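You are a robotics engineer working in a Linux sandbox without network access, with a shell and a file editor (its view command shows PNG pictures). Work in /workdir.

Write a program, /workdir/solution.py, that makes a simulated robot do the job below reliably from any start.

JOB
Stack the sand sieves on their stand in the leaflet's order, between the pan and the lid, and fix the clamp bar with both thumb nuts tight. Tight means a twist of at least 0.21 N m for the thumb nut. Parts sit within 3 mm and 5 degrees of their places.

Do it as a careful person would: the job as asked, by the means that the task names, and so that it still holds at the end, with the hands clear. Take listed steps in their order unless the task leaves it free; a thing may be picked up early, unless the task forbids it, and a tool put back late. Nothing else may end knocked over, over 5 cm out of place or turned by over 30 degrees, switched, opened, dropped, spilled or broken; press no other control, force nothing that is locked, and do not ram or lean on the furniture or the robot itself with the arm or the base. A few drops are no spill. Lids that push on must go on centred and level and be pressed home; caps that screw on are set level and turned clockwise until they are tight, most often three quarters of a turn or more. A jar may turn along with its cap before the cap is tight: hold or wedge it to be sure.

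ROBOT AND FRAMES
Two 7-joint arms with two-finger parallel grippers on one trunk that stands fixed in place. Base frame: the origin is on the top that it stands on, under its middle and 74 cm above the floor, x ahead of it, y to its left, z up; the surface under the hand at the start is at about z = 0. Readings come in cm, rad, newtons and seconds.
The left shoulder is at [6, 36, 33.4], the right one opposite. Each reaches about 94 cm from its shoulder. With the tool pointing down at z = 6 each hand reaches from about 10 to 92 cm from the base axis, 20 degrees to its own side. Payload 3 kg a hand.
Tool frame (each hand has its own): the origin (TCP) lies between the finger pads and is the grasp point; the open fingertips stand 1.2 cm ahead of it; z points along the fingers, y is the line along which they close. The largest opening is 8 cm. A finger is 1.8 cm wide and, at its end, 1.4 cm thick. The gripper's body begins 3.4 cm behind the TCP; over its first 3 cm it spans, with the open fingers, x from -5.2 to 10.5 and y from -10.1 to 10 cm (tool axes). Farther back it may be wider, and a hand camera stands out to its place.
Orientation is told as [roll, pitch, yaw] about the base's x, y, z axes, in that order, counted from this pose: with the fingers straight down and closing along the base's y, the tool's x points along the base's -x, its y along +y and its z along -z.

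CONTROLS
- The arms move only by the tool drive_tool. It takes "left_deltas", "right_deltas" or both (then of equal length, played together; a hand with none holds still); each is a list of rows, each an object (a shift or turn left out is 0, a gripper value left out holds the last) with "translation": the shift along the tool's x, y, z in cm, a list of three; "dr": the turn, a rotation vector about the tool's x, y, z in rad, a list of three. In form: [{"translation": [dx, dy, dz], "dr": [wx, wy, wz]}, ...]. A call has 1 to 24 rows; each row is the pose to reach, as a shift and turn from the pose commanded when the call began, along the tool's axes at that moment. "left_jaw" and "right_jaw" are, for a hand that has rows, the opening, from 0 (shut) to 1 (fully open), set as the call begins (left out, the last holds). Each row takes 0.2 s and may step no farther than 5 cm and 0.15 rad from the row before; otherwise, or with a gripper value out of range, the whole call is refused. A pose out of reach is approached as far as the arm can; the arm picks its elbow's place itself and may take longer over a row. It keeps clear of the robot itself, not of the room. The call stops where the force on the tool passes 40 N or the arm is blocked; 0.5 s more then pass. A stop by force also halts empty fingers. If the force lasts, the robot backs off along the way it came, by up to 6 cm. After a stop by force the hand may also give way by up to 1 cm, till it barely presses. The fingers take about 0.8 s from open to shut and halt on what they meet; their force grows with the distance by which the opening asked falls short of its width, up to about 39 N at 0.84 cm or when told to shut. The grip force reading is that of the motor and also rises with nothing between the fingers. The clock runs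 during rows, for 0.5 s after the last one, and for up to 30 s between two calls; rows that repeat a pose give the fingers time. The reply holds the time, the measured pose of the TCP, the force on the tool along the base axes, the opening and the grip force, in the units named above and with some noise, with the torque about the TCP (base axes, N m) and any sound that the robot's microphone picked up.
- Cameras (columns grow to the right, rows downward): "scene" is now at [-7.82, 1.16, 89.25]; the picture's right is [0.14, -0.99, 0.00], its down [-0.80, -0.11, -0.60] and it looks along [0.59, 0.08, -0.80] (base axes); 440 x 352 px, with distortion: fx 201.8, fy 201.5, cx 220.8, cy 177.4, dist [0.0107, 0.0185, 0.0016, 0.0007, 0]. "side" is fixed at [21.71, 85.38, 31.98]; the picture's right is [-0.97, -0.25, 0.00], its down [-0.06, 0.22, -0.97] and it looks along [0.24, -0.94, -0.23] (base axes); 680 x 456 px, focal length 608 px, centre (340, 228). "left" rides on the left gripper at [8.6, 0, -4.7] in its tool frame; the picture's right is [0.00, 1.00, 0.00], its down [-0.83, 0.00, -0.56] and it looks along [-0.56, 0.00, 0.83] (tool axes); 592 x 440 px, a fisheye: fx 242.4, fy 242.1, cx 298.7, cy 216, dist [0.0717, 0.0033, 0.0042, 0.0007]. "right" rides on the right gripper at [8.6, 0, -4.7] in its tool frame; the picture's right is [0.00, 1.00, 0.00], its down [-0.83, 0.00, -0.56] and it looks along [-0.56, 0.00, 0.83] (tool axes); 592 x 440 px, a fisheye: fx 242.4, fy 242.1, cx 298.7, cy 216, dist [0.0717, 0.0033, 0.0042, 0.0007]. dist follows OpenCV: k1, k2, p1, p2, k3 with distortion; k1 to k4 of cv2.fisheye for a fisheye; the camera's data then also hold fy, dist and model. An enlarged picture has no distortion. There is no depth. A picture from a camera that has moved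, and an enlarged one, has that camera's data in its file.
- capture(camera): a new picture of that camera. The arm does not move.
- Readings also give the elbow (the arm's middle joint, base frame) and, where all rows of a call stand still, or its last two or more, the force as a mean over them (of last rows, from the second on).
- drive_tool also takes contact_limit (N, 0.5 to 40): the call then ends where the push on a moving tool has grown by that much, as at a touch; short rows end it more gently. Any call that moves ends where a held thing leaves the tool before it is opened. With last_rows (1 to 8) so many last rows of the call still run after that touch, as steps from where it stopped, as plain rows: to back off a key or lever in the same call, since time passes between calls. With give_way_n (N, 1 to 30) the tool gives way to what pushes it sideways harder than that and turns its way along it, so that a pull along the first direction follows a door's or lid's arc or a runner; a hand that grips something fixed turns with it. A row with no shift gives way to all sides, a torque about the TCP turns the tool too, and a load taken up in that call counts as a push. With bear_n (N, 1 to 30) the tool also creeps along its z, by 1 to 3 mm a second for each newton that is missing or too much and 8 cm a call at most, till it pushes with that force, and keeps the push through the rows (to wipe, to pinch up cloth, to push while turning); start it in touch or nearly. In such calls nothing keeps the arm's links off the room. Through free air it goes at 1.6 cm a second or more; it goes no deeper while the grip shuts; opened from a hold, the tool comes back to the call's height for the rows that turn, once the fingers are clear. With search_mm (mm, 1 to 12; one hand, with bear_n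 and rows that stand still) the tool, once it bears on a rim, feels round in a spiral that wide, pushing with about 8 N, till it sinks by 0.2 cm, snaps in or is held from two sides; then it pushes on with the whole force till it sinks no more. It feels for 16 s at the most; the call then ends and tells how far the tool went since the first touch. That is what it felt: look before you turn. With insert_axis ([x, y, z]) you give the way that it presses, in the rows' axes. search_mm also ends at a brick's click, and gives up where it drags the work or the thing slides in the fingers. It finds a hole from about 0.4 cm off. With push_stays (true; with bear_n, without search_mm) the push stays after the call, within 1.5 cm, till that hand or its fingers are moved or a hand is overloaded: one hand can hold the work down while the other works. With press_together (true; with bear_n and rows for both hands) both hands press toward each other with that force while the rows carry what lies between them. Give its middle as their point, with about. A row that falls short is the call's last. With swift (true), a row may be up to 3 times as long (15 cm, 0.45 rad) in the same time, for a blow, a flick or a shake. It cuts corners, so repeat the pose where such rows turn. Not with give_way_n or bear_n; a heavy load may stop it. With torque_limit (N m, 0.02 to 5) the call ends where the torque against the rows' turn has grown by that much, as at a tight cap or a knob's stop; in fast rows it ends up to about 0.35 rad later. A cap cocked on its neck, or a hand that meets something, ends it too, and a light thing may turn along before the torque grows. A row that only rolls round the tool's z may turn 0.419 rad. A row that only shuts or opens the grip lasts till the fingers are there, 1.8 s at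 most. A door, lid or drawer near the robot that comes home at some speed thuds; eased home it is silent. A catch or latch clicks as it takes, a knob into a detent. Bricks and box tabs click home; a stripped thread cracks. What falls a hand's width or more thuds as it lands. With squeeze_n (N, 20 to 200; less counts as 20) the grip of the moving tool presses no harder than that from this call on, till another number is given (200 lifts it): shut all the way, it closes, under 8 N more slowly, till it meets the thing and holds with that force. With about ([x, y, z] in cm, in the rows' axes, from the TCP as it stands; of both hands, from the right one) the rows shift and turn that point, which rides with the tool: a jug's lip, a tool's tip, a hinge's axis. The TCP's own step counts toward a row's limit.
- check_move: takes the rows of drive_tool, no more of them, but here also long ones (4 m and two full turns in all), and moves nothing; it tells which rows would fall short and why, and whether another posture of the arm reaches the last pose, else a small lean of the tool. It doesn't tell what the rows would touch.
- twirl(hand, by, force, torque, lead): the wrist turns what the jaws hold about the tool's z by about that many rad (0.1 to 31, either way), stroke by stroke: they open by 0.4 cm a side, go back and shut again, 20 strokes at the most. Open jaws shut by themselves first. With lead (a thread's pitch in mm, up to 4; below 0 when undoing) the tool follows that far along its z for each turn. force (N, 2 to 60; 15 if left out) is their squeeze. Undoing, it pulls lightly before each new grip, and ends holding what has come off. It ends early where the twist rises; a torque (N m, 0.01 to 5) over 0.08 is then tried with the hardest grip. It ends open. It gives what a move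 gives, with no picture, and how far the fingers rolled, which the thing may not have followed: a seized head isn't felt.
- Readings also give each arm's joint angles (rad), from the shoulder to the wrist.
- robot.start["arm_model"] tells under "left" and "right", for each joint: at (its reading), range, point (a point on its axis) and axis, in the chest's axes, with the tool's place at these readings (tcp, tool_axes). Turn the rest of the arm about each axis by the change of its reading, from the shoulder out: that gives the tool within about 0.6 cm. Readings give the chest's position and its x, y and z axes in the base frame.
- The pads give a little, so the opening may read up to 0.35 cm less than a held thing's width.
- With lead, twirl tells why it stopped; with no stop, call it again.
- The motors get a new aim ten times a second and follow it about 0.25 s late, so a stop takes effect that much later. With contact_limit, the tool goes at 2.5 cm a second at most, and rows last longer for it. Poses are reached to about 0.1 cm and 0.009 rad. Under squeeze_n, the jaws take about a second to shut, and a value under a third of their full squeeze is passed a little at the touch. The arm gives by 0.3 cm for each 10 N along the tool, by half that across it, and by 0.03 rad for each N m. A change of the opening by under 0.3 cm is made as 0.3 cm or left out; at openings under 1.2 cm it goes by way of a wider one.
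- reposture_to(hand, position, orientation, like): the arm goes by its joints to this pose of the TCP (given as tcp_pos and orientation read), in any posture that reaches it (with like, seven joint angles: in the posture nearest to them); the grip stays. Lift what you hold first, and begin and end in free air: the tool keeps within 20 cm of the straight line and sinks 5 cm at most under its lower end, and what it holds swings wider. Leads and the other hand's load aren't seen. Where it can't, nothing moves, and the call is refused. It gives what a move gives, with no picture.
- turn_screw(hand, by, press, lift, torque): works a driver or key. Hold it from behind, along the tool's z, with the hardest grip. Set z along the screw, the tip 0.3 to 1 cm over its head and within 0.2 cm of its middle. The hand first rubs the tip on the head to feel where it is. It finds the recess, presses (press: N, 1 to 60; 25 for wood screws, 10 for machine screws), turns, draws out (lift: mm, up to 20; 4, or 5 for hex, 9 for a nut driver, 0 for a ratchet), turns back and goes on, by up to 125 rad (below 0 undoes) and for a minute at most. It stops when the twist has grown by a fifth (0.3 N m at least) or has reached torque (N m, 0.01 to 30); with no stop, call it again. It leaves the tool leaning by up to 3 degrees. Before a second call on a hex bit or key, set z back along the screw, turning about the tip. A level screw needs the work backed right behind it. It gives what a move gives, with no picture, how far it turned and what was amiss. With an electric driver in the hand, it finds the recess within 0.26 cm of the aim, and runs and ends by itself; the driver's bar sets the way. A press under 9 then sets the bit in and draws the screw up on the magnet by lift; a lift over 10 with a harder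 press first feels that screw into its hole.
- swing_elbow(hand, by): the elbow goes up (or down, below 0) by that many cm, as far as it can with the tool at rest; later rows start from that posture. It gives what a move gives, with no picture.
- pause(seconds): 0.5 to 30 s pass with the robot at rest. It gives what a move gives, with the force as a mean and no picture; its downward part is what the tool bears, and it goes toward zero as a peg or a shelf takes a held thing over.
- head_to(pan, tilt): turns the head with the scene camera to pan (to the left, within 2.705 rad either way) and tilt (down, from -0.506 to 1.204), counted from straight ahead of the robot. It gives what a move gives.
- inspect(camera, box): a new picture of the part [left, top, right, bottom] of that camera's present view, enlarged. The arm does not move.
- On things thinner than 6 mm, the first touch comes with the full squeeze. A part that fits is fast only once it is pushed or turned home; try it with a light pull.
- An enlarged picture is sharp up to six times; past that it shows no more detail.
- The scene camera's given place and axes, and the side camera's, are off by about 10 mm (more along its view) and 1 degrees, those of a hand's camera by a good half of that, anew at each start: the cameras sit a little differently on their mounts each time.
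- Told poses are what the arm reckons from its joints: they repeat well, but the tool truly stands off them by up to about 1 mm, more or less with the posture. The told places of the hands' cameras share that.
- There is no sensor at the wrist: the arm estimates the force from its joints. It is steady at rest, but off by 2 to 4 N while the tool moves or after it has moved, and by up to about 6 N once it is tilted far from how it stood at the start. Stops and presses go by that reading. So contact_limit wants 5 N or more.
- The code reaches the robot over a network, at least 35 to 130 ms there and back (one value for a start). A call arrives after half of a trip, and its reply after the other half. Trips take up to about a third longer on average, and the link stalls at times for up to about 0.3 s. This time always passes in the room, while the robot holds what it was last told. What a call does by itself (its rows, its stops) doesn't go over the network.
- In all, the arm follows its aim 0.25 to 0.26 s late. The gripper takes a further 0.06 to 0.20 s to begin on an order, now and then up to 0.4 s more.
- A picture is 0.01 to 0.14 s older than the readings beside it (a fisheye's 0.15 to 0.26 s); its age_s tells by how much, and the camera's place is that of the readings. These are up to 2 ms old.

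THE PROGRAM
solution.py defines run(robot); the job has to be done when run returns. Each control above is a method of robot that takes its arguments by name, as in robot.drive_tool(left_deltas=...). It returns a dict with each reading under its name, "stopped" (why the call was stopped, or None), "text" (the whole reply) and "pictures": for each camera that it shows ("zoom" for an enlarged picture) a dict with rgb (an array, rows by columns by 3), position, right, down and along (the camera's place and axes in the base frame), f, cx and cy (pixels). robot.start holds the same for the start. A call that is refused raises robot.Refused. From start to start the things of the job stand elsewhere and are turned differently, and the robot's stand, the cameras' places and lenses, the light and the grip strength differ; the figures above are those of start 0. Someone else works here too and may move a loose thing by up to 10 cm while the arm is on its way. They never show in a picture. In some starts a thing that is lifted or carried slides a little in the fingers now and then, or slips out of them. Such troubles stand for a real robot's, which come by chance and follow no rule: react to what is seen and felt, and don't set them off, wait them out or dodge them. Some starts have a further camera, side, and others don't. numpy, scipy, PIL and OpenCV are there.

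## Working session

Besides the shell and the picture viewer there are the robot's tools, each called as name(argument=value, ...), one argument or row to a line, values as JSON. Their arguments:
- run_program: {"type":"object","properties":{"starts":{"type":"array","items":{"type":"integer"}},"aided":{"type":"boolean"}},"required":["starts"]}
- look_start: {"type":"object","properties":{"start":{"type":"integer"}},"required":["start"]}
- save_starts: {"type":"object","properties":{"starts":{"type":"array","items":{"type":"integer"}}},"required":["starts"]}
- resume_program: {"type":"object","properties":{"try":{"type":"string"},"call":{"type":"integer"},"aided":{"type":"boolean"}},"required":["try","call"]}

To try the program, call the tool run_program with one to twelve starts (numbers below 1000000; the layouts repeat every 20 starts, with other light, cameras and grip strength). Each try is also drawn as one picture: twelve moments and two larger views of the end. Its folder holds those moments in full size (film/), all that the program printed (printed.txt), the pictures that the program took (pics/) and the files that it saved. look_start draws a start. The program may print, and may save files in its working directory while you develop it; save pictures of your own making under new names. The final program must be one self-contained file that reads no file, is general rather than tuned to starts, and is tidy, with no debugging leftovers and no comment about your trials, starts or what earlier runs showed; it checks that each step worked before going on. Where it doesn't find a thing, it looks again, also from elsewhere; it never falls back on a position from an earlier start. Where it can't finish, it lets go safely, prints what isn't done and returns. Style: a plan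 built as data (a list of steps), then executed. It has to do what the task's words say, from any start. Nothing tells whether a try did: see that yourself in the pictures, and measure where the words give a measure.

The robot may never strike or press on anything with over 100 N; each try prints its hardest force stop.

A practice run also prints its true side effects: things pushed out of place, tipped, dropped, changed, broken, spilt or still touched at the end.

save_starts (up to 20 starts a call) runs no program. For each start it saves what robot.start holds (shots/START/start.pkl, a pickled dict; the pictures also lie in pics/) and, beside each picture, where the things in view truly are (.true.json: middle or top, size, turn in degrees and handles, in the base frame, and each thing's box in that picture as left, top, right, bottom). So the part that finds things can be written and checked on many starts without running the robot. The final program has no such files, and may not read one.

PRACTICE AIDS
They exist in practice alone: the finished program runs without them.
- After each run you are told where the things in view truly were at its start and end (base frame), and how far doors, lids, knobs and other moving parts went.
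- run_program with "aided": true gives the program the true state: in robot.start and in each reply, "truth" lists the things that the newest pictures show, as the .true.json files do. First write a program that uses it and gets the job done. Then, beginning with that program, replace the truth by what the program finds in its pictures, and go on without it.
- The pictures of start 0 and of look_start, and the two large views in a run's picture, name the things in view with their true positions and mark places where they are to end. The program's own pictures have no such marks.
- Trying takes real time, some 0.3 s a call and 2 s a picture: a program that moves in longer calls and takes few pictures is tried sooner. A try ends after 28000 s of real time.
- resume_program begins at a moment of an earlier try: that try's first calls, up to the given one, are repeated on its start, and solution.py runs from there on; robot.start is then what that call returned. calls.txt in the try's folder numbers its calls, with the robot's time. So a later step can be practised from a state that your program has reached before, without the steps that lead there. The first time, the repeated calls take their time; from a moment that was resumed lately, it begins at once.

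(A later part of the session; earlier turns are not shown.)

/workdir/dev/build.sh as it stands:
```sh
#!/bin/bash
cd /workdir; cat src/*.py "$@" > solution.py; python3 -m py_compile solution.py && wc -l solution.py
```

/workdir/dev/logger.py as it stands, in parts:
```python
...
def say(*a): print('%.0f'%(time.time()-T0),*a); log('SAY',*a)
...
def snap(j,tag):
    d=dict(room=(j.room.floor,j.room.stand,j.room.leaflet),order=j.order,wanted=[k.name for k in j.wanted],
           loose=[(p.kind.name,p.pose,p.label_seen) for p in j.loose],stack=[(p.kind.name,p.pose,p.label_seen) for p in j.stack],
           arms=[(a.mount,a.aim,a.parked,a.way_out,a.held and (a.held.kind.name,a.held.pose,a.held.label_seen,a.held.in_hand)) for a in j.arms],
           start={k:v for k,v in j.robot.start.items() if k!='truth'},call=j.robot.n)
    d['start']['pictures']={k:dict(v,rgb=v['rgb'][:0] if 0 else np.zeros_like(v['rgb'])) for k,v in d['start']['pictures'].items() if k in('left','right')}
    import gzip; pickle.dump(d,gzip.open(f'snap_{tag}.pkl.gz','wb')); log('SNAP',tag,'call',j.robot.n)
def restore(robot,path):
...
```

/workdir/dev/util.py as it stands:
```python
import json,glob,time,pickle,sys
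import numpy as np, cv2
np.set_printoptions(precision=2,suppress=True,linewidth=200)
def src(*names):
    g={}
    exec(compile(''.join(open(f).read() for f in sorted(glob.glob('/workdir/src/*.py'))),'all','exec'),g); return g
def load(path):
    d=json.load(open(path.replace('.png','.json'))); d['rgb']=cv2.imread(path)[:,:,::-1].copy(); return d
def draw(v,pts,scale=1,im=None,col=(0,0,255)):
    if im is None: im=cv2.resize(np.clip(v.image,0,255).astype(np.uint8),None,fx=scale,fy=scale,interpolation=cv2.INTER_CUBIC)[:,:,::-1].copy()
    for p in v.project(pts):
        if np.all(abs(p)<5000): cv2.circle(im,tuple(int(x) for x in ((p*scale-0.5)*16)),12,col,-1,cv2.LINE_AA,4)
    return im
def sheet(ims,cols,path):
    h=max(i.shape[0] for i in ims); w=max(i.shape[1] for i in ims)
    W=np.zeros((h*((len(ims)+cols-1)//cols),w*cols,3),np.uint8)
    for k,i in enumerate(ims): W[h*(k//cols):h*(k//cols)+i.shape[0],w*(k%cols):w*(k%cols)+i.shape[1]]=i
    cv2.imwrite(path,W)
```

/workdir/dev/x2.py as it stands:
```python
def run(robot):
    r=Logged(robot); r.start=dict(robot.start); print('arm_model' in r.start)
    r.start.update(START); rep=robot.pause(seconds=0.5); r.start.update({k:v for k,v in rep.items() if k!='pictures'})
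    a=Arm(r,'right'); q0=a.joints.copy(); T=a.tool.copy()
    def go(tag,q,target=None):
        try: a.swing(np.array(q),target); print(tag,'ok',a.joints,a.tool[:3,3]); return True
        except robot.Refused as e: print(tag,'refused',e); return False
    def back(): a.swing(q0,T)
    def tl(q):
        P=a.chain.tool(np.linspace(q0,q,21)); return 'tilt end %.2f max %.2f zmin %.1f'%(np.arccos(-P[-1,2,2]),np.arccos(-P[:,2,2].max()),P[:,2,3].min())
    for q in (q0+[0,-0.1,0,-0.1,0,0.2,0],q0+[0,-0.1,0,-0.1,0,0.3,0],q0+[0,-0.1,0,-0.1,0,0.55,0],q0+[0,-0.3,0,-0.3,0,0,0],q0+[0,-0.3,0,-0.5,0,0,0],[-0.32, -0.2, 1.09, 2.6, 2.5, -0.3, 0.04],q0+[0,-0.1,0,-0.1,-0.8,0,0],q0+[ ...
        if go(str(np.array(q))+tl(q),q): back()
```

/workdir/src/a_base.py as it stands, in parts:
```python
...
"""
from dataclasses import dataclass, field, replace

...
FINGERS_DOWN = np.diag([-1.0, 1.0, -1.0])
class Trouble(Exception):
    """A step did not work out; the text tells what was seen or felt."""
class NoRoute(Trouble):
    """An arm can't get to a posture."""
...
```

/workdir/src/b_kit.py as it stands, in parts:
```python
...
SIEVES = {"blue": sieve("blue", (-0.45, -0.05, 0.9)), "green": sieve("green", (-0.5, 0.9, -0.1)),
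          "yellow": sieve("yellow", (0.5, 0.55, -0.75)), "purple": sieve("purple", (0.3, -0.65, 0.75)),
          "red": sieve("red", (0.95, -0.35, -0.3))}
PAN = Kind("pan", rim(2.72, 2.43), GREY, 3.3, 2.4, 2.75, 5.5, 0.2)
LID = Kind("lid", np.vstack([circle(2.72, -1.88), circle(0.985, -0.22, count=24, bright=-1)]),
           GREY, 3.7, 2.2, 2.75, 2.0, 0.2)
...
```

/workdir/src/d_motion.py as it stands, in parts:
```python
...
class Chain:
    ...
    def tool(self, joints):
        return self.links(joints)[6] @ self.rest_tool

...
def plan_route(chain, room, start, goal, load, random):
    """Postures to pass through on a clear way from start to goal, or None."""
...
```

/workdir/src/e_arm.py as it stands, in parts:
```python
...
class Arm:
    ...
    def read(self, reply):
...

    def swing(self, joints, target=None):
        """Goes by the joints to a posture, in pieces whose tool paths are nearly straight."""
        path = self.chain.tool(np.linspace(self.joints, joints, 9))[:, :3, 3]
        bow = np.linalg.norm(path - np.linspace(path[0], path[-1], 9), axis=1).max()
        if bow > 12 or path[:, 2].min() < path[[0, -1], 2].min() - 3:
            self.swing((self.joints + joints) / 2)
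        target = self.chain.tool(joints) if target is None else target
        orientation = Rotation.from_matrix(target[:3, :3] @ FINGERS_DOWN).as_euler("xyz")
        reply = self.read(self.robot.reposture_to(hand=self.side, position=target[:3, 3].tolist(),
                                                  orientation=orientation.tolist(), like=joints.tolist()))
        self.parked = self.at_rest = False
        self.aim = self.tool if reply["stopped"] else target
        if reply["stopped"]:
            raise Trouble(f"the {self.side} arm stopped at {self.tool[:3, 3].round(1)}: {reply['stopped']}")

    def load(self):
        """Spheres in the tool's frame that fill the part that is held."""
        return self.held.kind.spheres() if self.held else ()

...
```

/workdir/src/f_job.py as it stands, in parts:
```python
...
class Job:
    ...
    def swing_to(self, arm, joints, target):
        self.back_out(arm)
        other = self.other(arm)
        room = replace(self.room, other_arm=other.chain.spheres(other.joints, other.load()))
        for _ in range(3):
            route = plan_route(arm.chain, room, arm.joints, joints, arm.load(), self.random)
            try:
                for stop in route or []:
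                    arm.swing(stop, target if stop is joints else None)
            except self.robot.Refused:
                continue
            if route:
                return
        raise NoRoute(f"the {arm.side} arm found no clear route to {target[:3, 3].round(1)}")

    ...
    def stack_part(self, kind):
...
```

resume_program(
  try="runs/012_start0",
  call=78,
)

```text
start 0: the program ran to its end; ended at 136 s after 19 calls; force stops 0; side effects: sv pan is still touched; picture: runs/015_start0/film.png
truly, at the start (base frame, cm): sieve stand middle [34.8, 1.3, 9.6], turned -100.0 degrees; sieve pan middle [27.3, -26.3, 2.1], turned -69.0 degrees; blue sieve middle [45.4, 20.8, 2.2], turned -17.0 degrees; green sieve middle [31.1, 34.3, 2.2], turned -92.0 degrees; yellow sieve middle [43.5, 35.7, 2.2], turned -150.0 degrees; purple sieve middle [30.5, 20.3, 2.2], turned -92.0 degrees; red sieve middle [37.8, 27.0, 2.2], turned -92.0 degrees; sieve lid middle [31.6, -37.5, 2.3], turned -69.0 degrees; clamp bar middle [42.6, -26.9, 2.3], turned -69.0 degrees; thumb nut middle [34.7, -25.1, 1.7], turned -69.0 degrees; thumb nut middle [39.0, -33.6, 1.7], turned -152.0 degrees; sieve leaflet middle [62.6, -6.5, 13.3], turned -90.0 degrees; clamp board middle [35.1, -29.8, 1.0], turned -69.0 degrees; sieve board middle [37.8, 27.0, 0.5], turned -92.0 degrees
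truly, at the end (base frame, cm): sieve stand middle [34.8, 1.3, 9.6], turned -100.0 degrees; sieve pan middle [27.4, -26.4, 9.5], turned -69.0 degrees; blue sieve middle [45.4, 20.8, 2.2], turned -17.0 degrees; green sieve middle [31.1, 34.3, 2.2], turned -92.0 degrees; yellow sieve middle [43.5, 35.7, 2.2], turned -150.0 degrees; purple sieve middle [30.5, 20.3, 2.2], turned -92.0 degrees; red sieve middle [37.8, 27.0, 2.2], turned -92.0 degrees; sieve lid middle [31.6, -37.5, 2.3], turned -69.0 degrees; clamp bar middle [42.6, -26.9, 2.3], turned -69.0 degrees; thumb nut middle [34.7, -25.1, 1.7], turned -69.0 degrees; thumb nut middle [39.0, -33.6, 1.7], turned -152.0 degrees; clamp board middle [35.1, -29.8, 1.0], turned -69.0 degrees; sieve leaflet middle [62.6, -6.5, 13.3], turned -90.0 degrees
True
[-0.67  0.1   1.26  2.63  2.63 -0.2   0.02]tilt end 0.30 max 0.30 zmin 10.5 ok [-0.68  0.1   1.28  2.63  2.62 -0.2   0.04] [ 35.84 -21.2   12.46]
[-0.67  0.1   1.26  2.63  2.63 -0.1   0.02]tilt end 0.40 max 0.40 zmin 10.5 ok [-0.7   0.1   1.29  2.63  2.61 -0.1   0.04] [ 37.03 -19.32  12.28]
[-0.67  0.1   1.26  2.63  2.63  0.15  0.02]tilt end 0.63 max 0.63 zmin 10.2 ok [-0.62  0.09  1.22  2.63  2.6   0.16  0.06] [ 39.77 -14.39  12.72]
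[-0.67 -0.1   1.26  2.43  2.63 -0.4   0.02]tilt end 0.48 max 0.48 zmin 10.5 ok [-0.59 -0.08  1.18  2.43  2.59 -0.41  0.05] [ 43.89 -21.62  22.3 ]
[-0.67 -0.1   1.26  2.23  2.63 -0.4   0.02]tilt end 0.65 max 0.65 zmin 10.5 ok [-0.72 -0.11  1.3   2.22  2.67 -0.39 -0.03] [ 50.27 -16.47  29.5 ]
[-0.32 -0.2   1.09  2.6   2.5  -0.3   0.04]tilt end 0.53 max 0.53 zmin 10.5 ok [-0.33 -0.2   1.09  2.6   2.52 -0.3   0.02] [ 39.35 -19.56  20.69]
[-0.67  0.1   1.26  2.63  1.83 -0.4   0.02]tilt end 0.46 max 0.46 zmin 10.5 ok [-0.62  0.09  1.2   2.63  1.85 -0.39 -0.01] [ 45.35 -26.75  17.29]
[-0.67  0.1   1.26  2.63  1.23 -0.4   0.02]tilt end 0.66 max 0.66 zmin 10.5 ok [-0.59  0.07  1.17  2.64  1.19 -0.38  0.07] [ 52.46 -22.03  21.75]
[-0.19 -0.37  1.    2.83  1.74  0.06  0.1 ]tilt end 0.57 max 0.57 zmin 10.5 refused it found no way there; nothing moved
[-0.5  -0.15  1.22  2.9   1.69  0.01  0.25]tilt end 0.32 max 0.32 zmin 10.4 refused it found no way there; nothing moved
```

```bash
cd /workdir && python3 - <<'E'
s=open('dev/x2.py').read()
s=s[:s.index("    for q in (q0+")]+'''    for goal in ([-0.36, -0.3, 0.5, 2.52, 1.33, 0.6, -0.18],[-0.19, -0.37, 1.0, 2.83, 1.74, 0.06, 0.1]):
        if go('whole',goal): back()
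        for q in np.linspace(q0,goal,7)[1:]:
            go(str(q)+tl(q),q)
        go('back',q0,T)
'''
open('dev/x2.py','w').write(s)
E
dev/build.sh dev/logger.py dev/x2s.py dev/x2.py
```

```text
1145 solution.py
```

resume_program(
  try="runs/012_start0",
  call=78,
)

```text
start 0: the program crashed; ended at 118 s after 11 calls; force stops 0; side effects: sv pan is still touched; picture: runs/016_start0/film.png
truly, at the start (base frame, cm): sieve stand middle [34.8, 1.3, 9.6], turned -100.0 degrees; sieve pan middle [27.3, -26.3, 2.1], turned -69.0 degrees; blue sieve middle [45.4, 20.8, 2.2], turned -17.0 degrees; green sieve middle [31.1, 34.3, 2.2], turned -92.0 degrees; yellow sieve middle [43.5, 35.7, 2.2], turned -150.0 degrees; purple sieve middle [30.5, 20.3, 2.2], turned -92.0 degrees; red sieve middle [37.8, 27.0, 2.2], turned -92.0 degrees; sieve lid middle [31.6, -37.5, 2.3], turned -69.0 degrees; clamp bar middle [42.6, -26.9, 2.3], turned -69.0 degrees; thumb nut middle [34.7, -25.1, 1.7], turned -69.0 degrees; thumb nut middle [39.0, -33.6, 1.7], turned -152.0 degrees; sieve leaflet middle [62.6, -6.5, 13.3], turned -90.0 degrees; clamp board middle [35.1, -29.8, 1.0], turned -69.0 degrees; sieve board middle [37.8, 27.0, 0.5], turned -92.0 degrees
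truly, at the end (base frame, cm): sieve stand middle [34.8, 1.3, 9.6], turned -100.0 degrees; sieve pan middle [41.4, -18.2, 19.8], turned -8.0 degrees; blue sieve middle [45.4, 20.8, 2.2], turned -17.0 degrees; green sieve middle [31.1, 34.3, 2.2], turned -92.0 degrees; yellow sieve middle [43.5, 35.7, 2.2], turned -150.0 degrees; purple sieve middle [30.5, 20.3, 2.2], turned -92.0 degrees; red sieve middle [37.8, 27.0, 2.2], turned -92.0 degrees; sieve lid middle [31.6, -37.5, 2.3], turned -69.0 degrees; clamp bar middle [42.6, -26.9, 2.3], turned -69.0 degrees; thumb nut middle [34.7, -25.1, 1.7], turned -69.0 degrees; thumb nut middle [39.0, -33.6, 1.7], turned -152.0 degrees; clamp board middle [35.1, -29.8, 1.0], turned -69.0 degrees; sieve leaflet middle [62.6, -6.5, 13.3], turned -90.0 degrees
True
whole refused it found no way there; nothing moved
[-0.62  0.12  1.13  2.69  2.41 -0.23 -0.02]tilt end 0.22 max 0.22 zmin 10.4 ok [-0.62  0.13  1.14  2.69  2.39 -0.24  0.01] [ 35.47 -26.9   10.93]
[-0.57  0.03  1.01  2.66  2.2  -0.07 -0.05]tilt end 0.42 max 0.42 zmin 10.4 ok [-0.59  0.04  1.02  2.66  2.2  -0.07 -0.06] [ 42.76 -27.2   13.35]
[-0.52 -0.05  0.88  2.62  1.98  0.1  -0.08]tilt end 0.59 max 0.59 zmin 10.4 ok [-0.6  -0.06  0.96  2.63  1.96  0.11 -0.05] [ 48.79 -26.93  17.31]
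[-0.46 -0.13  0.75  2.59  1.76  0.27 -0.11]tilt end 0.71 max 0.71 zmin 10.4 ok [-0.48 -0.13  0.77  2.59  1.76  0.27 -0.12] [ 53.18 -26.4   22.25]
[-0.41 -0.22  0.63  2.56  1.55  0.43 -0.15]tilt end 0.78 max 0.78 zmin 10.4 ok [-0.41 -0.21  0.63  2.56  1.56  0.43 -0.15] [ 55.59 -25.83  27.57]
[-0.36 -0.3   0.5   2.52  1.33  0.6  -0.18]tilt end 0.80 max 0.80 zmin 10.4 ok [-0.43 -0.31  0.56  2.52  1.34  0.62 -0.18] [ 56.27 -25.61  32.82]
back refused it found no way there; nothing moved
whole ok [-0.16 -0.35  0.97  2.83  1.73  0.05  0.1 ] [ 40.83 -18.37  20.67]
Traceback (most recent call last):
  File "solution.py", line 1142, in run
    if go('whole',goal): back()
                         ~~~~^^
  File "solution.py", line 1138, in back
    def back(): a.swing(q0,T)
                ~~~~~~~^^^^^^
  File "solution.py", line 687, in swing
    reply = self.read(self.robot.reposture_to(hand=self.side, position=target[:3, 3].tolist(),
                      ~~~~~~~~~~~~~~~~~~~~~~~^^^^^^^^^^^^^^^^^^^^^^^^^^^^^^^^^^^^^^^^^^^^^^^^^
  File "solution.py", line 1097, in call
    try: rep=f(**k)
             ~^^^^^
Refused: it found no way there; nothing moved
```

resume_program(
  try="runs/012_start0",
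  call=71,
)

```text
start 0: the program ran to its end; ended at 128 s after 19 calls; force stops 0; side effects: none; picture: runs/017_start0/film.png
truly, at the start (base frame, cm): sieve stand middle [34.8, 1.3, 9.6], turned -100.0 degrees; sieve pan middle [27.3, -26.3, 2.1], turned -69.0 degrees; blue sieve middle [45.4, 20.8, 2.2], turned -17.0 degrees; green sieve middle [31.1, 34.3, 2.2], turned -92.0 degrees; yellow sieve middle [43.5, 35.7, 2.2], turned -150.0 degrees; purple sieve middle [30.5, 20.3, 2.2], turned -92.0 degrees; red sieve middle [37.8, 27.0, 2.2], turned -92.0 degrees; sieve lid middle [31.6, -37.5, 2.3], turned -69.0 degrees; clamp bar middle [42.6, -26.9, 2.3], turned -69.0 degrees; thumb nut middle [34.7, -25.1, 1.7], turned -69.0 degrees; thumb nut middle [39.0, -33.6, 1.7], turned -152.0 degrees; sieve leaflet middle [62.6, -6.5, 13.3], turned -90.0 degrees; clamp board middle [35.1, -29.8, 1.0], turned -69.0 degrees; sieve board middle [37.8, 27.0, 0.5], turned -92.0 degrees
truly, at the end (base frame, cm): sieve stand middle [34.8, 1.3, 9.6], turned -100.0 degrees; sieve pan middle [27.3, -26.3, 2.1], turned -69.0 degrees; blue sieve middle [45.4, 20.8, 2.2], turned -17.0 degrees; green sieve middle [31.1, 34.3, 2.2], turned -92.0 degrees; yellow sieve middle [43.5, 35.7, 2.2], turned -150.0 degrees; purple sieve middle [30.5, 20.3, 2.2], turned -92.0 degrees; red sieve middle [37.8, 27.0, 2.2], turned -92.0 degrees; sieve lid middle [31.6, -37.5, 2.3], turned -69.0 degrees; clamp bar middle [42.6, -26.9, 2.3], turned -69.0 degrees; thumb nut middle [34.7, -25.1, 1.7], turned -69.0 degrees; thumb nut middle [39.0, -33.6, 1.7], turned -152.0 degrees; clamp board middle [35.1, -29.8, 1.0], turned -69.0 degrees; sieve leaflet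 middle [62.6, -6.5, 13.3], turned -90.0 degrees
True
whole ok [-0.35 -0.3   0.49  2.52  1.32  0.6  -0.18] [ 56.26 -25.64  32.9 ]
[-0.54  0.09  1.03  2.69  2.5  -0.22 -0.12]tilt end 0.24 max 0.24 zmin 10.4 ok [-0.54  0.09  1.03  2.69  2.48 -0.22 -0.1 ] [ 35.69 -27.32  11.16]
[-0.5   0.01  0.92  2.65  2.26 -0.06 -0.13]tilt end 0.45 max 0.45 zmin 10.4 ok [-0.54  0.02  0.95  2.64  2.31 -0.07 -0.19] [ 43.2  -27.71  13.84]
[-0.47 -0.07  0.82  2.62  2.03  0.11 -0.14]tilt end 0.62 max 0.62 zmin 10.4 ok [-0.55 -0.07  0.89  2.62  2.02  0.12 -0.13] [ 49.23 -27.37  18.  ]
[-0.43 -0.14  0.71  2.59  1.8   0.27 -0.16]tilt end 0.73 max 0.73 zmin 10.4 ok [-0.45 -0.14  0.73  2.59  1.78  0.27 -0.13] [ 53.47 -26.64  22.97]
[-0.4  -0.22  0.61  2.55  1.56  0.44 -0.17]tilt end 0.80 max 0.80 zmin 10.5 ok [-0.46 -0.23  0.66  2.55  1.57  0.45 -0.17] [ 55.73 -25.93  28.07]
[-0.36 -0.3   0.5   2.52  1.33  0.6  -0.18]tilt end 0.80 max 0.80 zmin 10.5 ok [-0.33 -0.29  0.47  2.52  1.32  0.59 -0.18] [ 56.27 -25.63  32.84]
back ok [-0.56  0.16  1.11  2.72  2.76 -0.38 -0.14] [ 27.25 -26.4   10.45]
whole ok [-0.17 -0.36  0.98  2.83  1.74  0.05  0.08] [ 40.79 -18.38  20.71]
[-0.51  0.08  1.11  2.74  2.56 -0.31 -0.07]tilt end 0.15 max 0.15 zmin 10.5 ok [-0.52  0.08  1.11  2.74  2.55 -0.31 -0.07] [ 30.85 -27.02  10.99]
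[-0.45 -0.01  1.09  2.76  2.4  -0.24 -0.04]tilt end 0.27 max 0.27 zmin 10.5 ok [-0.47 -0.01  1.1   2.75  2.43 -0.23 -0.07] [ 34.07 -26.61  12.33]
[-0.38 -0.1   1.07  2.77  2.23 -0.16 -0.  ]tilt end 0.38 max 0.38 zmin 10.5 ok [-0.43 -0.1   1.09  2.75  2.33 -0.17 -0.12] [ 36.93 -25.37  14.13]
[-0.32 -0.19  1.04  2.79  2.07 -0.09  0.03]tilt end 0.47 max 0.47 zmin 10.5 ok [-0.31 -0.19  1.04  2.8   2.05 -0.08  0.06] [ 39.04 -23.41  16.23]
[-0.25 -0.28  1.02  2.81  1.9  -0.01  0.07]tilt end 0.53 max 0.53 zmin 10.5 ok [-0.25 -0.27  1.01  2.81  1.9  -0.02  0.06] [ 40.39 -21.07  18.43]
[-0.19 -0.37  1.    2.83  1.74  0.06  0.1 ]tilt end 0.57 max 0.57 zmin 10.5 ok [-0.18 -0.36  0.98  2.83  1.76  0.05  0.07] [ 40.79 -18.38  20.68]
back ok [-0.59  0.17  1.15  2.72  2.72 -0.38 -0.1 ] [ 27.39 -26.37  10.48]
```

```bash
cd /workdir && python3 - <<'E'
p='/workdir/src/e_arm.py'; s=open(p).read()
old=s[s.index("    def swing("):s.index("    def load(")]
new='''    def swing(self, joints, target=None, halvings=3):
        """Goes by the joints to a posture, in halves where the tool's path bows or the whole move is refused."""
        path = self.chain.tool(np.linspace(self.joints, joints, 9))[:, :3, 3]
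        bow = np.linalg.norm(path - np.linspace(path[0], path[-1], 9), axis=1).max()
        target = self.chain.tool(joints) if target is None else target
        orientation = Rotation.from_matrix(target[:3, :3] @ FINGERS_DOWN).as_euler("xyz")
        reply = None
        if bow < 12 and path[:, 2].min() > path[[0, -1], 2].min() - 3:
            with suppress(self.robot.Refused):
                reply = self.read(self.robot.reposture_to(hand=self.side, position=target[:3, 3].tolist(),
                                                          orientation=orientation.tolist(), like=joints.tolist()))
        if reply is None and not halvings:
            raise NoRoute(f"the {self.side} arm can't go by its joints to {target[:3, 3].round(1)}")
        if reply is None:
            self.swing((self.joints + joints) / 2, None, halvings - 1)
            return self.swing(joints, target, halvings - 1)
        self.parked = self.at_rest = False
        self.aim = self.tool if reply["stopped"] else target
        if reply["stopped"]:
            raise Trouble(f"the {self.side} arm stopped at {self.tool[:3, 3].round(1)}: {reply['stopped']}")

'''
s=s.replace(old,new); open(p,'w').write(s)
p='/workdir/src/f_job.py'; s=open(p).read()
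old=s[s.index("        for _ in range(3):\n            route"):s.index("        raise NoRoute(f\"the {arm.side} arm found no")]
new='''        for _ in range(3):
            route = plan_route(arm.chain, room, arm.joints, joints, arm.load(), self.random)
            if route:
                with suppress(NoRoute):
                    for via in route[:-1]:
                        arm.swing(via)
                    return arm.swing(joints, target)
'''
s=s.replace(old,new); open(p,'w').write(s)
p='/workdir/src/a_base.py'; s=open(p).read()
s=s.replace("from dataclasses","from contextlib import suppress\nfrom dataclasses"); open(p,'w').write(s)
E
cat > dev/x3.py <<'E'
def run(robot):
    j=restore(robot,'/workdir/runs/012_start0/snap_found.pkl.gz')
    for k in [PAN]+[SIEVES[c] for c in j.order]+[LID]:
        say(k.name); j.stack_part(k); snap(j,k.name.split()[0])
E
dev/build.sh dev/logger.py dev/x3.py
```

```text
1136 solution.py
```

resume_program(
  try="runs/012_start0",
  call=66,
)

```text
start 0: the program crashed; ended at 308 s after 151 calls; force stops 0; side effects: sv purple is still touched; picture: runs/018_start0/film.png
truly, at the start (base frame, cm): sieve stand middle [34.8, 1.3, 9.6], turned -100.0 degrees; sieve pan middle [27.3, -26.3, 2.1], turned -69.0 degrees; blue sieve middle [45.4, 20.8, 2.2], turned -17.0 degrees; green sieve middle [31.1, 34.3, 2.2], turned -92.0 degrees; yellow sieve middle [43.5, 35.7, 2.2], turned -150.0 degrees; purple sieve middle [30.5, 20.3, 2.2], turned -92.0 degrees; red sieve middle [37.8, 27.0, 2.2], turned -92.0 degrees; sieve lid middle [31.6, -37.5, 2.3], turned -69.0 degrees; clamp bar middle [42.6, -26.9, 2.3], turned -69.0 degrees; thumb nut middle [34.7, -25.1, 1.7], turned -69.0 degrees; thumb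 nut middle [39.0, -33.6, 1.7], turned -152.0 degrees; sieve leaflet middle [62.6, -6.5, 13.3], turned -90.0 degrees; clamp board middle [35.1, -29.8, 1.0], turned -69.0 degrees; sieve board middle [37.8, 27.0, 0.5], turned -92.0 degrees
truly, at the end (base frame, cm): sieve stand middle [34.8, 1.3, 9.6], turned -100.0 degrees; sieve pan middle [34.9, 1.3, 3.3], turned 103.0 degrees; blue sieve middle [34.9, 1.3, 5.2], turned -102.0 degrees; green sieve middle [34.8, 1.3, 7.2], turned 35.0 degrees; yellow sieve middle [34.8, 1.2, 9.2], turned -99.0 degrees; purple sieve middle [34.8, 1.4, 23.1], turned 56.0 degrees; red sieve middle [37.8, 27.0, 2.2], turned -92.0 degrees; sieve lid middle [31.6, -37.5, 2.3], turned -69.0 degrees; clamp bar middle [42.6, -26.9, 2.3], turned -69.0 degrees; thumb nut middle [34.7, -25.1, 1.7], turned -69.0 degrees; thumb nut middle [39.0, -33.6, 1.7], turned -152.0 degrees; sieve leaflet middle [62.6, -6.5, 13.3], turned -90.0 degrees; sieve board middle [37.8, 27.0, 0.5], turned -92.0 degrees; clamp board middle [35.1, -29.8, 1.0], turned -69.0 degrees
79 pan
141   inhand [-0.11  0.11 -0.17] tilt 0.3 below-guess [-0.06 -0.02  0.  ] 0.8703703703703703
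147   seated [ 0.07 -0.03  0.43] [-1.7 -0.4  0.8] stopped in row 6 (right hand): the force on the tool changed by as much as was asked; the commanded pose now lies on the row's line, as far along as the tool got
154   after (array([ 0.03, -0.08,  0.05]), np.float64(4.454083672734885), np.float64(0.5156648128725626))
155 blue sieve
212   inhand [ 0.01 -0.   -0.46] tilt 0.3 below-guess [ 0.24  0.03 -0.03] 0.6851851851851852
219   seated [ 0.02  0.   -0.11] [ 1.1 -1.1  0.5] stopped in row 9 (left hand): the force on the tool changed by as much as was asked; the commanded pose now lies on the row's line, as far along as the tool got
225   after (array([ 0.01, -0.01, -0.09]), np.float64(6.412789172480962), np.float64(0.16107285799926974))
227 green sieve
288   inhand [ 0.02 -0.02 -0.38] tilt 0.5 below-guess [0.   0.02 0.02] 0.9814814814814815
296   seated [ 0.05 -0.01 -0.04] [ 0.5 -2.7  0.5] stopped in row 9 (left hand): the force on the tool changed by as much as was asked; the commanded pose now lies on the row's line, as far along as the tool got
302   after (array([-0.04, -0.01, -0.02]), np.float64(8.445196540896422), np.float64(0.19030808987488648))
303 yellow sieve
351   inhand [-0.01  0.01 -0.37] tilt 0.1 below-guess [-0.06  0.02  0.  ] 0.9629629629629629
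356   seated [ 0.   -0.03 -0.11] [ 1.7 -1.8  1.7] stopped in row 8 (left hand): the force on the tool changed by as much as was asked; the commanded pose now lies on the row's line, as far along as the tool got
362   after (array([ 0.01, -0.03, -0.07]), np.float64(10.427343991556166), np.float64(0.2350428500761536))
363 purple sieve
Traceback (most recent call last):
  File "solution.py", line 1136, in run
    say(k.name); j.stack_part(k); snap(j,k.name.split()[0])
                 ~~~~~~~~~~~~^^^
  File "solution.py", line 1060, in stack_part
    self.look_at_held(arm)
    ~~~~~~~~~~~~~~~~~^^^^^
  File "solution.py", line 1024, in look_at_held
    raise Trouble(f"the {part.kind.name} is not seen in the fingers")
<run_path>.Trouble: the purple sieve is not seen in the fingers
```

```bash
cd /workdir && R=runs/018_start0; grep -v "pause\|inspect" $R/log.txt | sed 's/\["[a-z]* joints allow[^"]*"\]//; s/, "[a-z]* joints allow[^"]*"//; s/.orientation.*-> /-> /' | cut -c1-290 | sed -n '20,62p'; ls $R/pics | grep png | tr '\n' ' '
```

```text
148 92 drive_tool {'right_deltas': ([0, 0, 0], [0], 4), 'right_jaw': 0.84} -> t132.5 p[34.76, 1.16, 4.66] o[-0.002, 0.002, 0.911] q[ 0.37  0.43  0.45  2.44 -0.56  0.35  0.41] F[-1.3, -0.6, 0.1] T[0.11, 0.0, 0.02] w6.66 
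150 93 drive_tool {'right_deltas': ([0.01, -0.01, -4.0], [0.0, 0.0, 0.0], 2), 'contact_limit': 10} -> t134.6 p[34.69, 1.12, 8.64] o[-0.002, 0.002, 0.911] q[ 0.28  0.32  0.56  2.48 -0.42  0.43  0.3 ] F[-1.0, -0.2, 0.2] T[0.08, 0.08, -0.16] w6.66 
154 SAY   after (array([ 0.03, -0.08,  0.05]), np.float64(4.454083672734885), np.float64(0.5156648128725626))
155 96 drive_tool {'right_deltas': ([-0.06, 0.02, -15.34], [-0.002, -0.002, 0.003], 6)} -> t137.6 p[34.7, 1.18, 24.04] o[0.0, -0.003, 0.902] q[ 0.18 -0.14  0.73  2.45  0.13  0.8  -0.09] F[-1.6, -1.1, -1.4] T[0.07, 0.0, -0.14] w6.66 
155 SNAP pan call 96
155 SAY blue sieve
160 97 reposture_to {'hand': 'right', 'position': [36.0, -46.0, 50.0], -> t141.2 p[36.0, -46.06, 50.01] o[0.002, 0.0, 0.005] q[-0.15 -0.76 -0.12  2.31 -0.08  1.58 -0.24] F[-1.6, 0.7, -0.3] T[0.02, 0.08, -0.24] w6.66 []
162 98 reposture_to {'hand': 'left', 'position': [45.31, 20.9, 10.5], -> t143.6 p[45.31, 20.83, 10.53] o[0.002, 0.005, -0.747] q[ 0.15  0.11  0.21  2.66 -0.07  0.38 -0.33] F[1.2, -0.4, 2.1] T[0.09, 0.29, 0.11] w8.0 []
164 99 drive_tool {'left_deltas': ([0, 0, 0], [0], 1), 'left_jaw': 0.91} -> t144.6 p[45.3, 20.85, 10.52] o[0.002, 0.005, -0.747] q[ 0.15  0.11  0.21  2.66 -0.07  0.38 -0.33] F[1.2, -0.3, 2.0] T[0.09, 0.3, 0.11] w7.3 
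167 102 check_move {'left_deltas': ([-0.12, 0.04, 7.47], [0.0, 0.0, 0.0], 3)} ->  ['every row is in reach']
167 103 drive_tool {'left_deltas': ([-0.12, 0.04, 0.0], [0.0, 0.0, 0.0], 1)} -> t146.6 p[45.45, 20.88, 10.53] o[0.002, 0.005, -0.747] q[ 0.15  0.11  0.21  2.65 -0.07  0.38 -0.33] F[0.8, -0.4, 1.7] T[0.07, 0.25, 0.11] w7.3 
171 104 drive_tool {'left_deltas': ([0.0, 0.0, 7.47], [0.0, 0.0, 0.0], 3), 'contact_limit': 10} -> t150.2 p[45.43, 20.88, 2.97] o[0.002, 0.004, -0.745] q[ 0.18  0.36  0.13  2.6  -0.27  0.19 -0.18] F[0.5, -1.4, 0.5] T[0.18, -0.07, 0.17] w7.3 
174 105 drive_tool {'left_deltas': ([0, 0, 0], [0], 5), 'left_jaw': 0.0} -> t152.1 p[45.43, 20.88, 2.97] o[0.0, 0.004, -0.75] q[ 0.18  0.36  0.13  2.6  -0.27  0.19 -0.18] F[0.1, -2.2, -0.3] T[0.19, -0.03, 0.19] w5.44 
177 106 drive_tool {'left_deltas': ([0.0, 0.0, -7.47], [0.0, 0.0, 0.0], 3)} -> t153.3 p[45.36, 20.87, 10.53] o[0.002, 0.0, -0.751] q[ 0.07  0.11  0.28  2.66 -0.09  0.38 -0.32] F[2.9, -0.9, -2.1] T[0.1, 0.29, -0.02] w5.44 
186 109 reposture_to {'hand': 'left', 'position': [41.13, 11.86, 25.27], -> t157.1 p[41.12, 11.88, 25.22] o[0.204, -0.014, -1.192] q[ 0.37 -0.31  0.28  2.66 -0.13  0.67 -0.45] F[0.8, -0.7, -2.0] T[-0.01, 0.12, -0.1] w5.44 []
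189 110 reposture_to {'hand': 'left', 'position': [31.72, 4.4, 28.26], -> t158.7 p[31.69, 4.43, 28.29] o[0.166, 0.325, -2.251] q[ 0.64 -0.41  0.36  2.65 -0.29  0.84 -1.11] F[1.0, -0.5, -0.5] T[0.09, 0.11, 0.06] w5.44 []
191 111 reposture_to {'hand': 'left', 'position': [34.74, 1.37, 24.0], -> t160.0 p[34.77, 1.33, 23.96] o[0.0, 0.002, -2.234] q[ 0.59 -0.16  0.29  2.51  0.06  0.79 -1.4 ] F[1.7, -3.5, -0.7] T[0.22, 0.21, 0.09] w5.44 []
198 115 drive_tool {'left_deltas': ([0.02, 0.08, 0.0], [0.0, 0.0, 0.0], 1)} -> t162.0 p[34.76, 1.34, 23.96] o[0.0, 0.004, -2.234] q[ 0.59 -0.16  0.29  2.51  0.06  0.79 -1.4 ] F[1.5, -3.5, -0.2] T[0.22, 0.18, 0.09] w5.44 
208 116 drive_tool {'left_deltas': ([0.02, 0.08, 13.95], [0.0, 0.0, 0.0], 5), 'contact_limit': 10} -> t168.2 p[34.87, 1.3, 10.0] o[0.0, 0.004, -2.234] q[ 0.58  0.19  0.27  2.56 -0.14  0.4  -1.26] F[-0.6, -1.2, -0.5] T[0.06, -0.14, 0.09] w5.44 
212 SAY   inhand [ 0.01 -0.   -0.46] tilt 0.3 below-guess [ 0.24  0.03 -0.03] 0.6851851851851852
215 119 drive_tool {'left_deltas': ([0.03, 0.07, 2.78], [0.0, 0.0, 0.0], 1), 'contact_limit': 10} -> t171.0 p[34.93, 1.29, 7.25] o[0.0, 0.004, -2.236] q[ 0.61  0.28  0.24  2.54 -0.2   0.34 -1.21] F[1.3, -1.3, -0.8] T[0.05, 0.24, 0.08] w5.44 
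219 120 drive_tool {'left_deltas': ([-0.0, 0.0, 1.81], [0.0, 0.0, 0.0], 10), 'contact_limit': 8} -> t173.4 p[34.95, 1.29, 5.93] o[0.0, 0.004, -2.234] q[ 0.62  0.32  0.21  2.54 -0.23  0.3  -1.19] F[1.1, -1.1, 0.5] T[0.05, 0.11, 0.09] w5.44 ["left joints allow a turn about the tool's z of: [
219 SAY   seated [ 0.02  0.   -0.11] [ 1.1 -1.1  0.5] stopped in row 9 (left hand): the force on the tool changed by as much as was asked; the commanded pose now lies on the row's line, as far along as the tool got
221 121 drive_tool {'left_deltas': ([0, 0, 0], [0], 4), 'left_jaw': 0.84} -> t175.0 p[34.96, 1.29, 5.93] o[0.0, 0.004, -2.234] q[ 0.62  0.32  0.21  2.54 -0.23  0.3  -1.19] F[1.2, -1.0, 0.4] T[0.04, 0.13, 0.09] w6.73 
223 122 drive_tool {'left_deltas': ([0.02, 0.0, -4.0], [0.0, 0.0, 0.0], 2), 'contact_limit': 10} -> t177.1 p[34.97, 1.27, 9.94] o[0.0, 0.004, -2.234] q[ 0.57  0.2   0.28  2.56 -0.15  0.4  -1.25] F[0.3, 1.0, -1.4] T[-0.16, 0.05, -0.15] w6.73 
225 SAY   after (array([ 0.01, -0.01, -0.09]), np.float64(6.412789172480962), np.float64(0.16107285799926974))
227 125 drive_tool {'left_deltas': ([0.01, -0.14, -14.07], [0.0, -0.004, -0.0], 5)} -> t179.9 p[34.86, 1.41, 24.0] o[-0.001, -0.003, -2.234] q[ 0.55 -0.17  0.32  2.51  0.08  0.79 -1.42] F[3.1, -2.5, 1.0] T[0.19, 0.39, -0.07] w6.73 
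227 SNAP blue call 125
227 SAY green sieve
233 126 reposture_to {'hand': 'left', 'position': [41.0, 17.03, 20.16], -> t184.6 p[40.99, 17.05, 20.13] o[0.021, 0.445, -2.916] q[ 0.74 -0.3  -0.28  2.84 -1.02  0.4  -1.55] F[2.3, 0.1, 1.1] T[-0.05, 0.17, 0.01] w6.73 []
235 127 reposture_to {'hand': 'left', 'position': [37.99, 24.02, 14.57], -> t186.1 p[37.96, 24.03, 14.57] o[0.105, 0.372, -3.056] q[ 0.76 -0.21 -0.7   2.92 -1.6   0.08 -1.45] F[-0.6, -0.6, -0.3] T[-0.08, -0.1, -0.05] w6.73 []
237 128 reposture_to {'hand': 'left', 'position': [31.11, 34.28, 10.5], -> t188.3 p[31.08, 34.21, 10.52] o[0.002, 0.0, 1.787] q[ 1.    0.21 -1.07  2.67 -2.67 -0.41 -1.85] F[1.6, -3.7, -1.4] T[0.25, -0.01, -0.07] w6.73 []
238 129 drive_tool {'left_deltas': ([0, 0, 0], [0], 1), 'left_jaw': 0.91} -> t189.3 p[31.08, 34.31, 10.49] o[0.002, 0.0, 1.789] q[ 1.    0.21 -1.07  2.67 -2.67 -0.41 -1.86] F[0.6, -4.4, -1.4] T[0.27, -0.12, -0.08] w7.33 
241 132 check_move {'left_deltas': ([-0.04, -0.06, 7.46], [0.0, 0.0, -0.031], 3)} ->  ['every row is in reach']
241 133 drive_tool {'left_deltas': ([-0.04, -0.06, 0.0], [0.0, 0.0, -0.031], 1)} -> t191.3 p[31.12, 34.33, 10.49] o[0.002, 0.0, 1.824] q[ 1.    0.21 -1.08  2.67 -2.66 -0.41 -1.83] F[0.8, -2.4, -1.2] T[0.21, -0.06, -0.09] w7.33 
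245 134 drive_tool {'left_deltas': ([-0.0, 0.0, 7.46], [0.0, 0.0, 0.0], 3), 'contact_limit': 10} -> t194.8 p[31.15, 34.33, 3.02] o[0.002, -0.002, 1.822] q[ 0.27  0.35 -0.45  2.72 -2.21 -0.18 -2.4 ] F[1.2, -1.2, 1.4] T[0.07, 0.15, 0.02] w7.33 
248 135 drive_tool {'left_deltas': ([0, 0, 0], [0], 5), 'left_jaw': 0.0} -> t196.8 p[31.14, 34.33, 3.06] o[0.004, 0.0, 1.822] q[ 0.27  0.35 -0.45  2.72 -2.21 -0.18 -2.4 ] F[1.0, -0.6, 1.6] T[0.01, 0.15, -0.01] w5.28 
251 136 drive_tool {'left_deltas': ([-0.0, 0.0, -7.46], [0.0, 0.0, 0.0], 3)} -> t198.0 p[31.17, 34.31, 10.46] o[0.004, -0.002, 1.822] q[ 1.01  0.22 -1.09  2.67 -2.64 -0.41 -1.85] F[0.2, -1.2, -1.3] T[0.06, 0.05, 0.1] w5.28 
258 139 reposture_to {'hand': 'left', 'position': [39.85, 20.41, 15.54], 'orientation': [-0.09, 0.43, 2.58], 'like': [0.91, -0.13, -0.77, 2.8, -1.78, -0.01, -1.78]} REFUSED it found no way there; nothing moved
261 140 reposture_to {'hand': 'left', 'position': [36.17, 25.4, 11.82], -> t201.9 p[36.13, 25.39, 11.84] o[-0.118, 0.257, 2.168] q[ 0.95  0.04 -0.92  2.73 -2.23 -0.21 -1.8 ] F[0.6, -1.7, -1.0] T[-0.01, 0.09, -0.06] w5.28 []
263 141 reposture_to {'hand': 'left', 'position': [39.85, 20.41, 15.54], -> t203.2 p[39.85, 20.44, 15.61] o[-0.091, 0.436, 2.578] q[ 0.9  -0.13 -0.76  2.8  -1.79 -0.   -1.76] F[-0.1, -0.3, -0.4] T[-0.13, -0.01, -0.21] w5.28 []
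269 142 reposture_to {'hand': 'left', 'position': [41.6, 9.31, 25.29], -> t205.9 p[41.67, 9.31, 25.33] o[0.251, 0.296, -2.684] q[ 0.97 -0.32 -0.36  2.72 -0.62  0.41 -1.58] F[1.8, 0.3, 0.9] T[-0.07, 0.17, -0.13] w5.28 []
273 143 reposture_to {'hand': 'left', 'position': [34.84, 1.3, 24.0], -> t207.5 p[34.78, 1.27, 23.94] o[0.002, 0.003, -2.232] q[ 0.79 -0.15  0.09  2.51  0.01  0.79 -1.36] F[2.3, 0.1, -0.1] T[-0.09, 0.27, -0.16] w5.28 []
080_zoom.png 089_zoom.png 097_zoom.png 103_zoom.png 104_zoom.png 110_zoom.png 117_zoom.png 124_zoom.png 132_zoom.png 138_zoom.png 139_zoom.png 143_zoom.png 150_zoom.png 158_zoom.png 166_zoom.png 174_zoom.png 175_zoom.png 179_zoom.png 186_zoom.png 194_zoom.png 202_zoom.png 207_zoom.png 208_zoom.png 213_zoom.png 219_zoom.png 227_zoom.png 231_zoom.png 236_zoom.png 243_zoom.png 251_zoom.png 252_zoom.png 
```

```bash
cd /workdir && R=runs/018_start0; python3 - <<'E'
import sys,glob; sys.path.insert(0,'dev')
from util import *
F=sorted(glob.glob('runs/018_start0/pics/*_zoom.png')); F=[f for f in F if int(f.split('/')[-1][:3])>0]
ims=[]
for f in F:
    i=cv2.resize(cv2.imread(f),(280,280),interpolation=cv2.INTER_AREA); cv2.putText(i,f.split('/')[-1][:3],(4,18),0,0.6,(0,255,255),2); ims.append(i)
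sheet(ims,7,'view/m.png')
E
```

```text
(no output)
```

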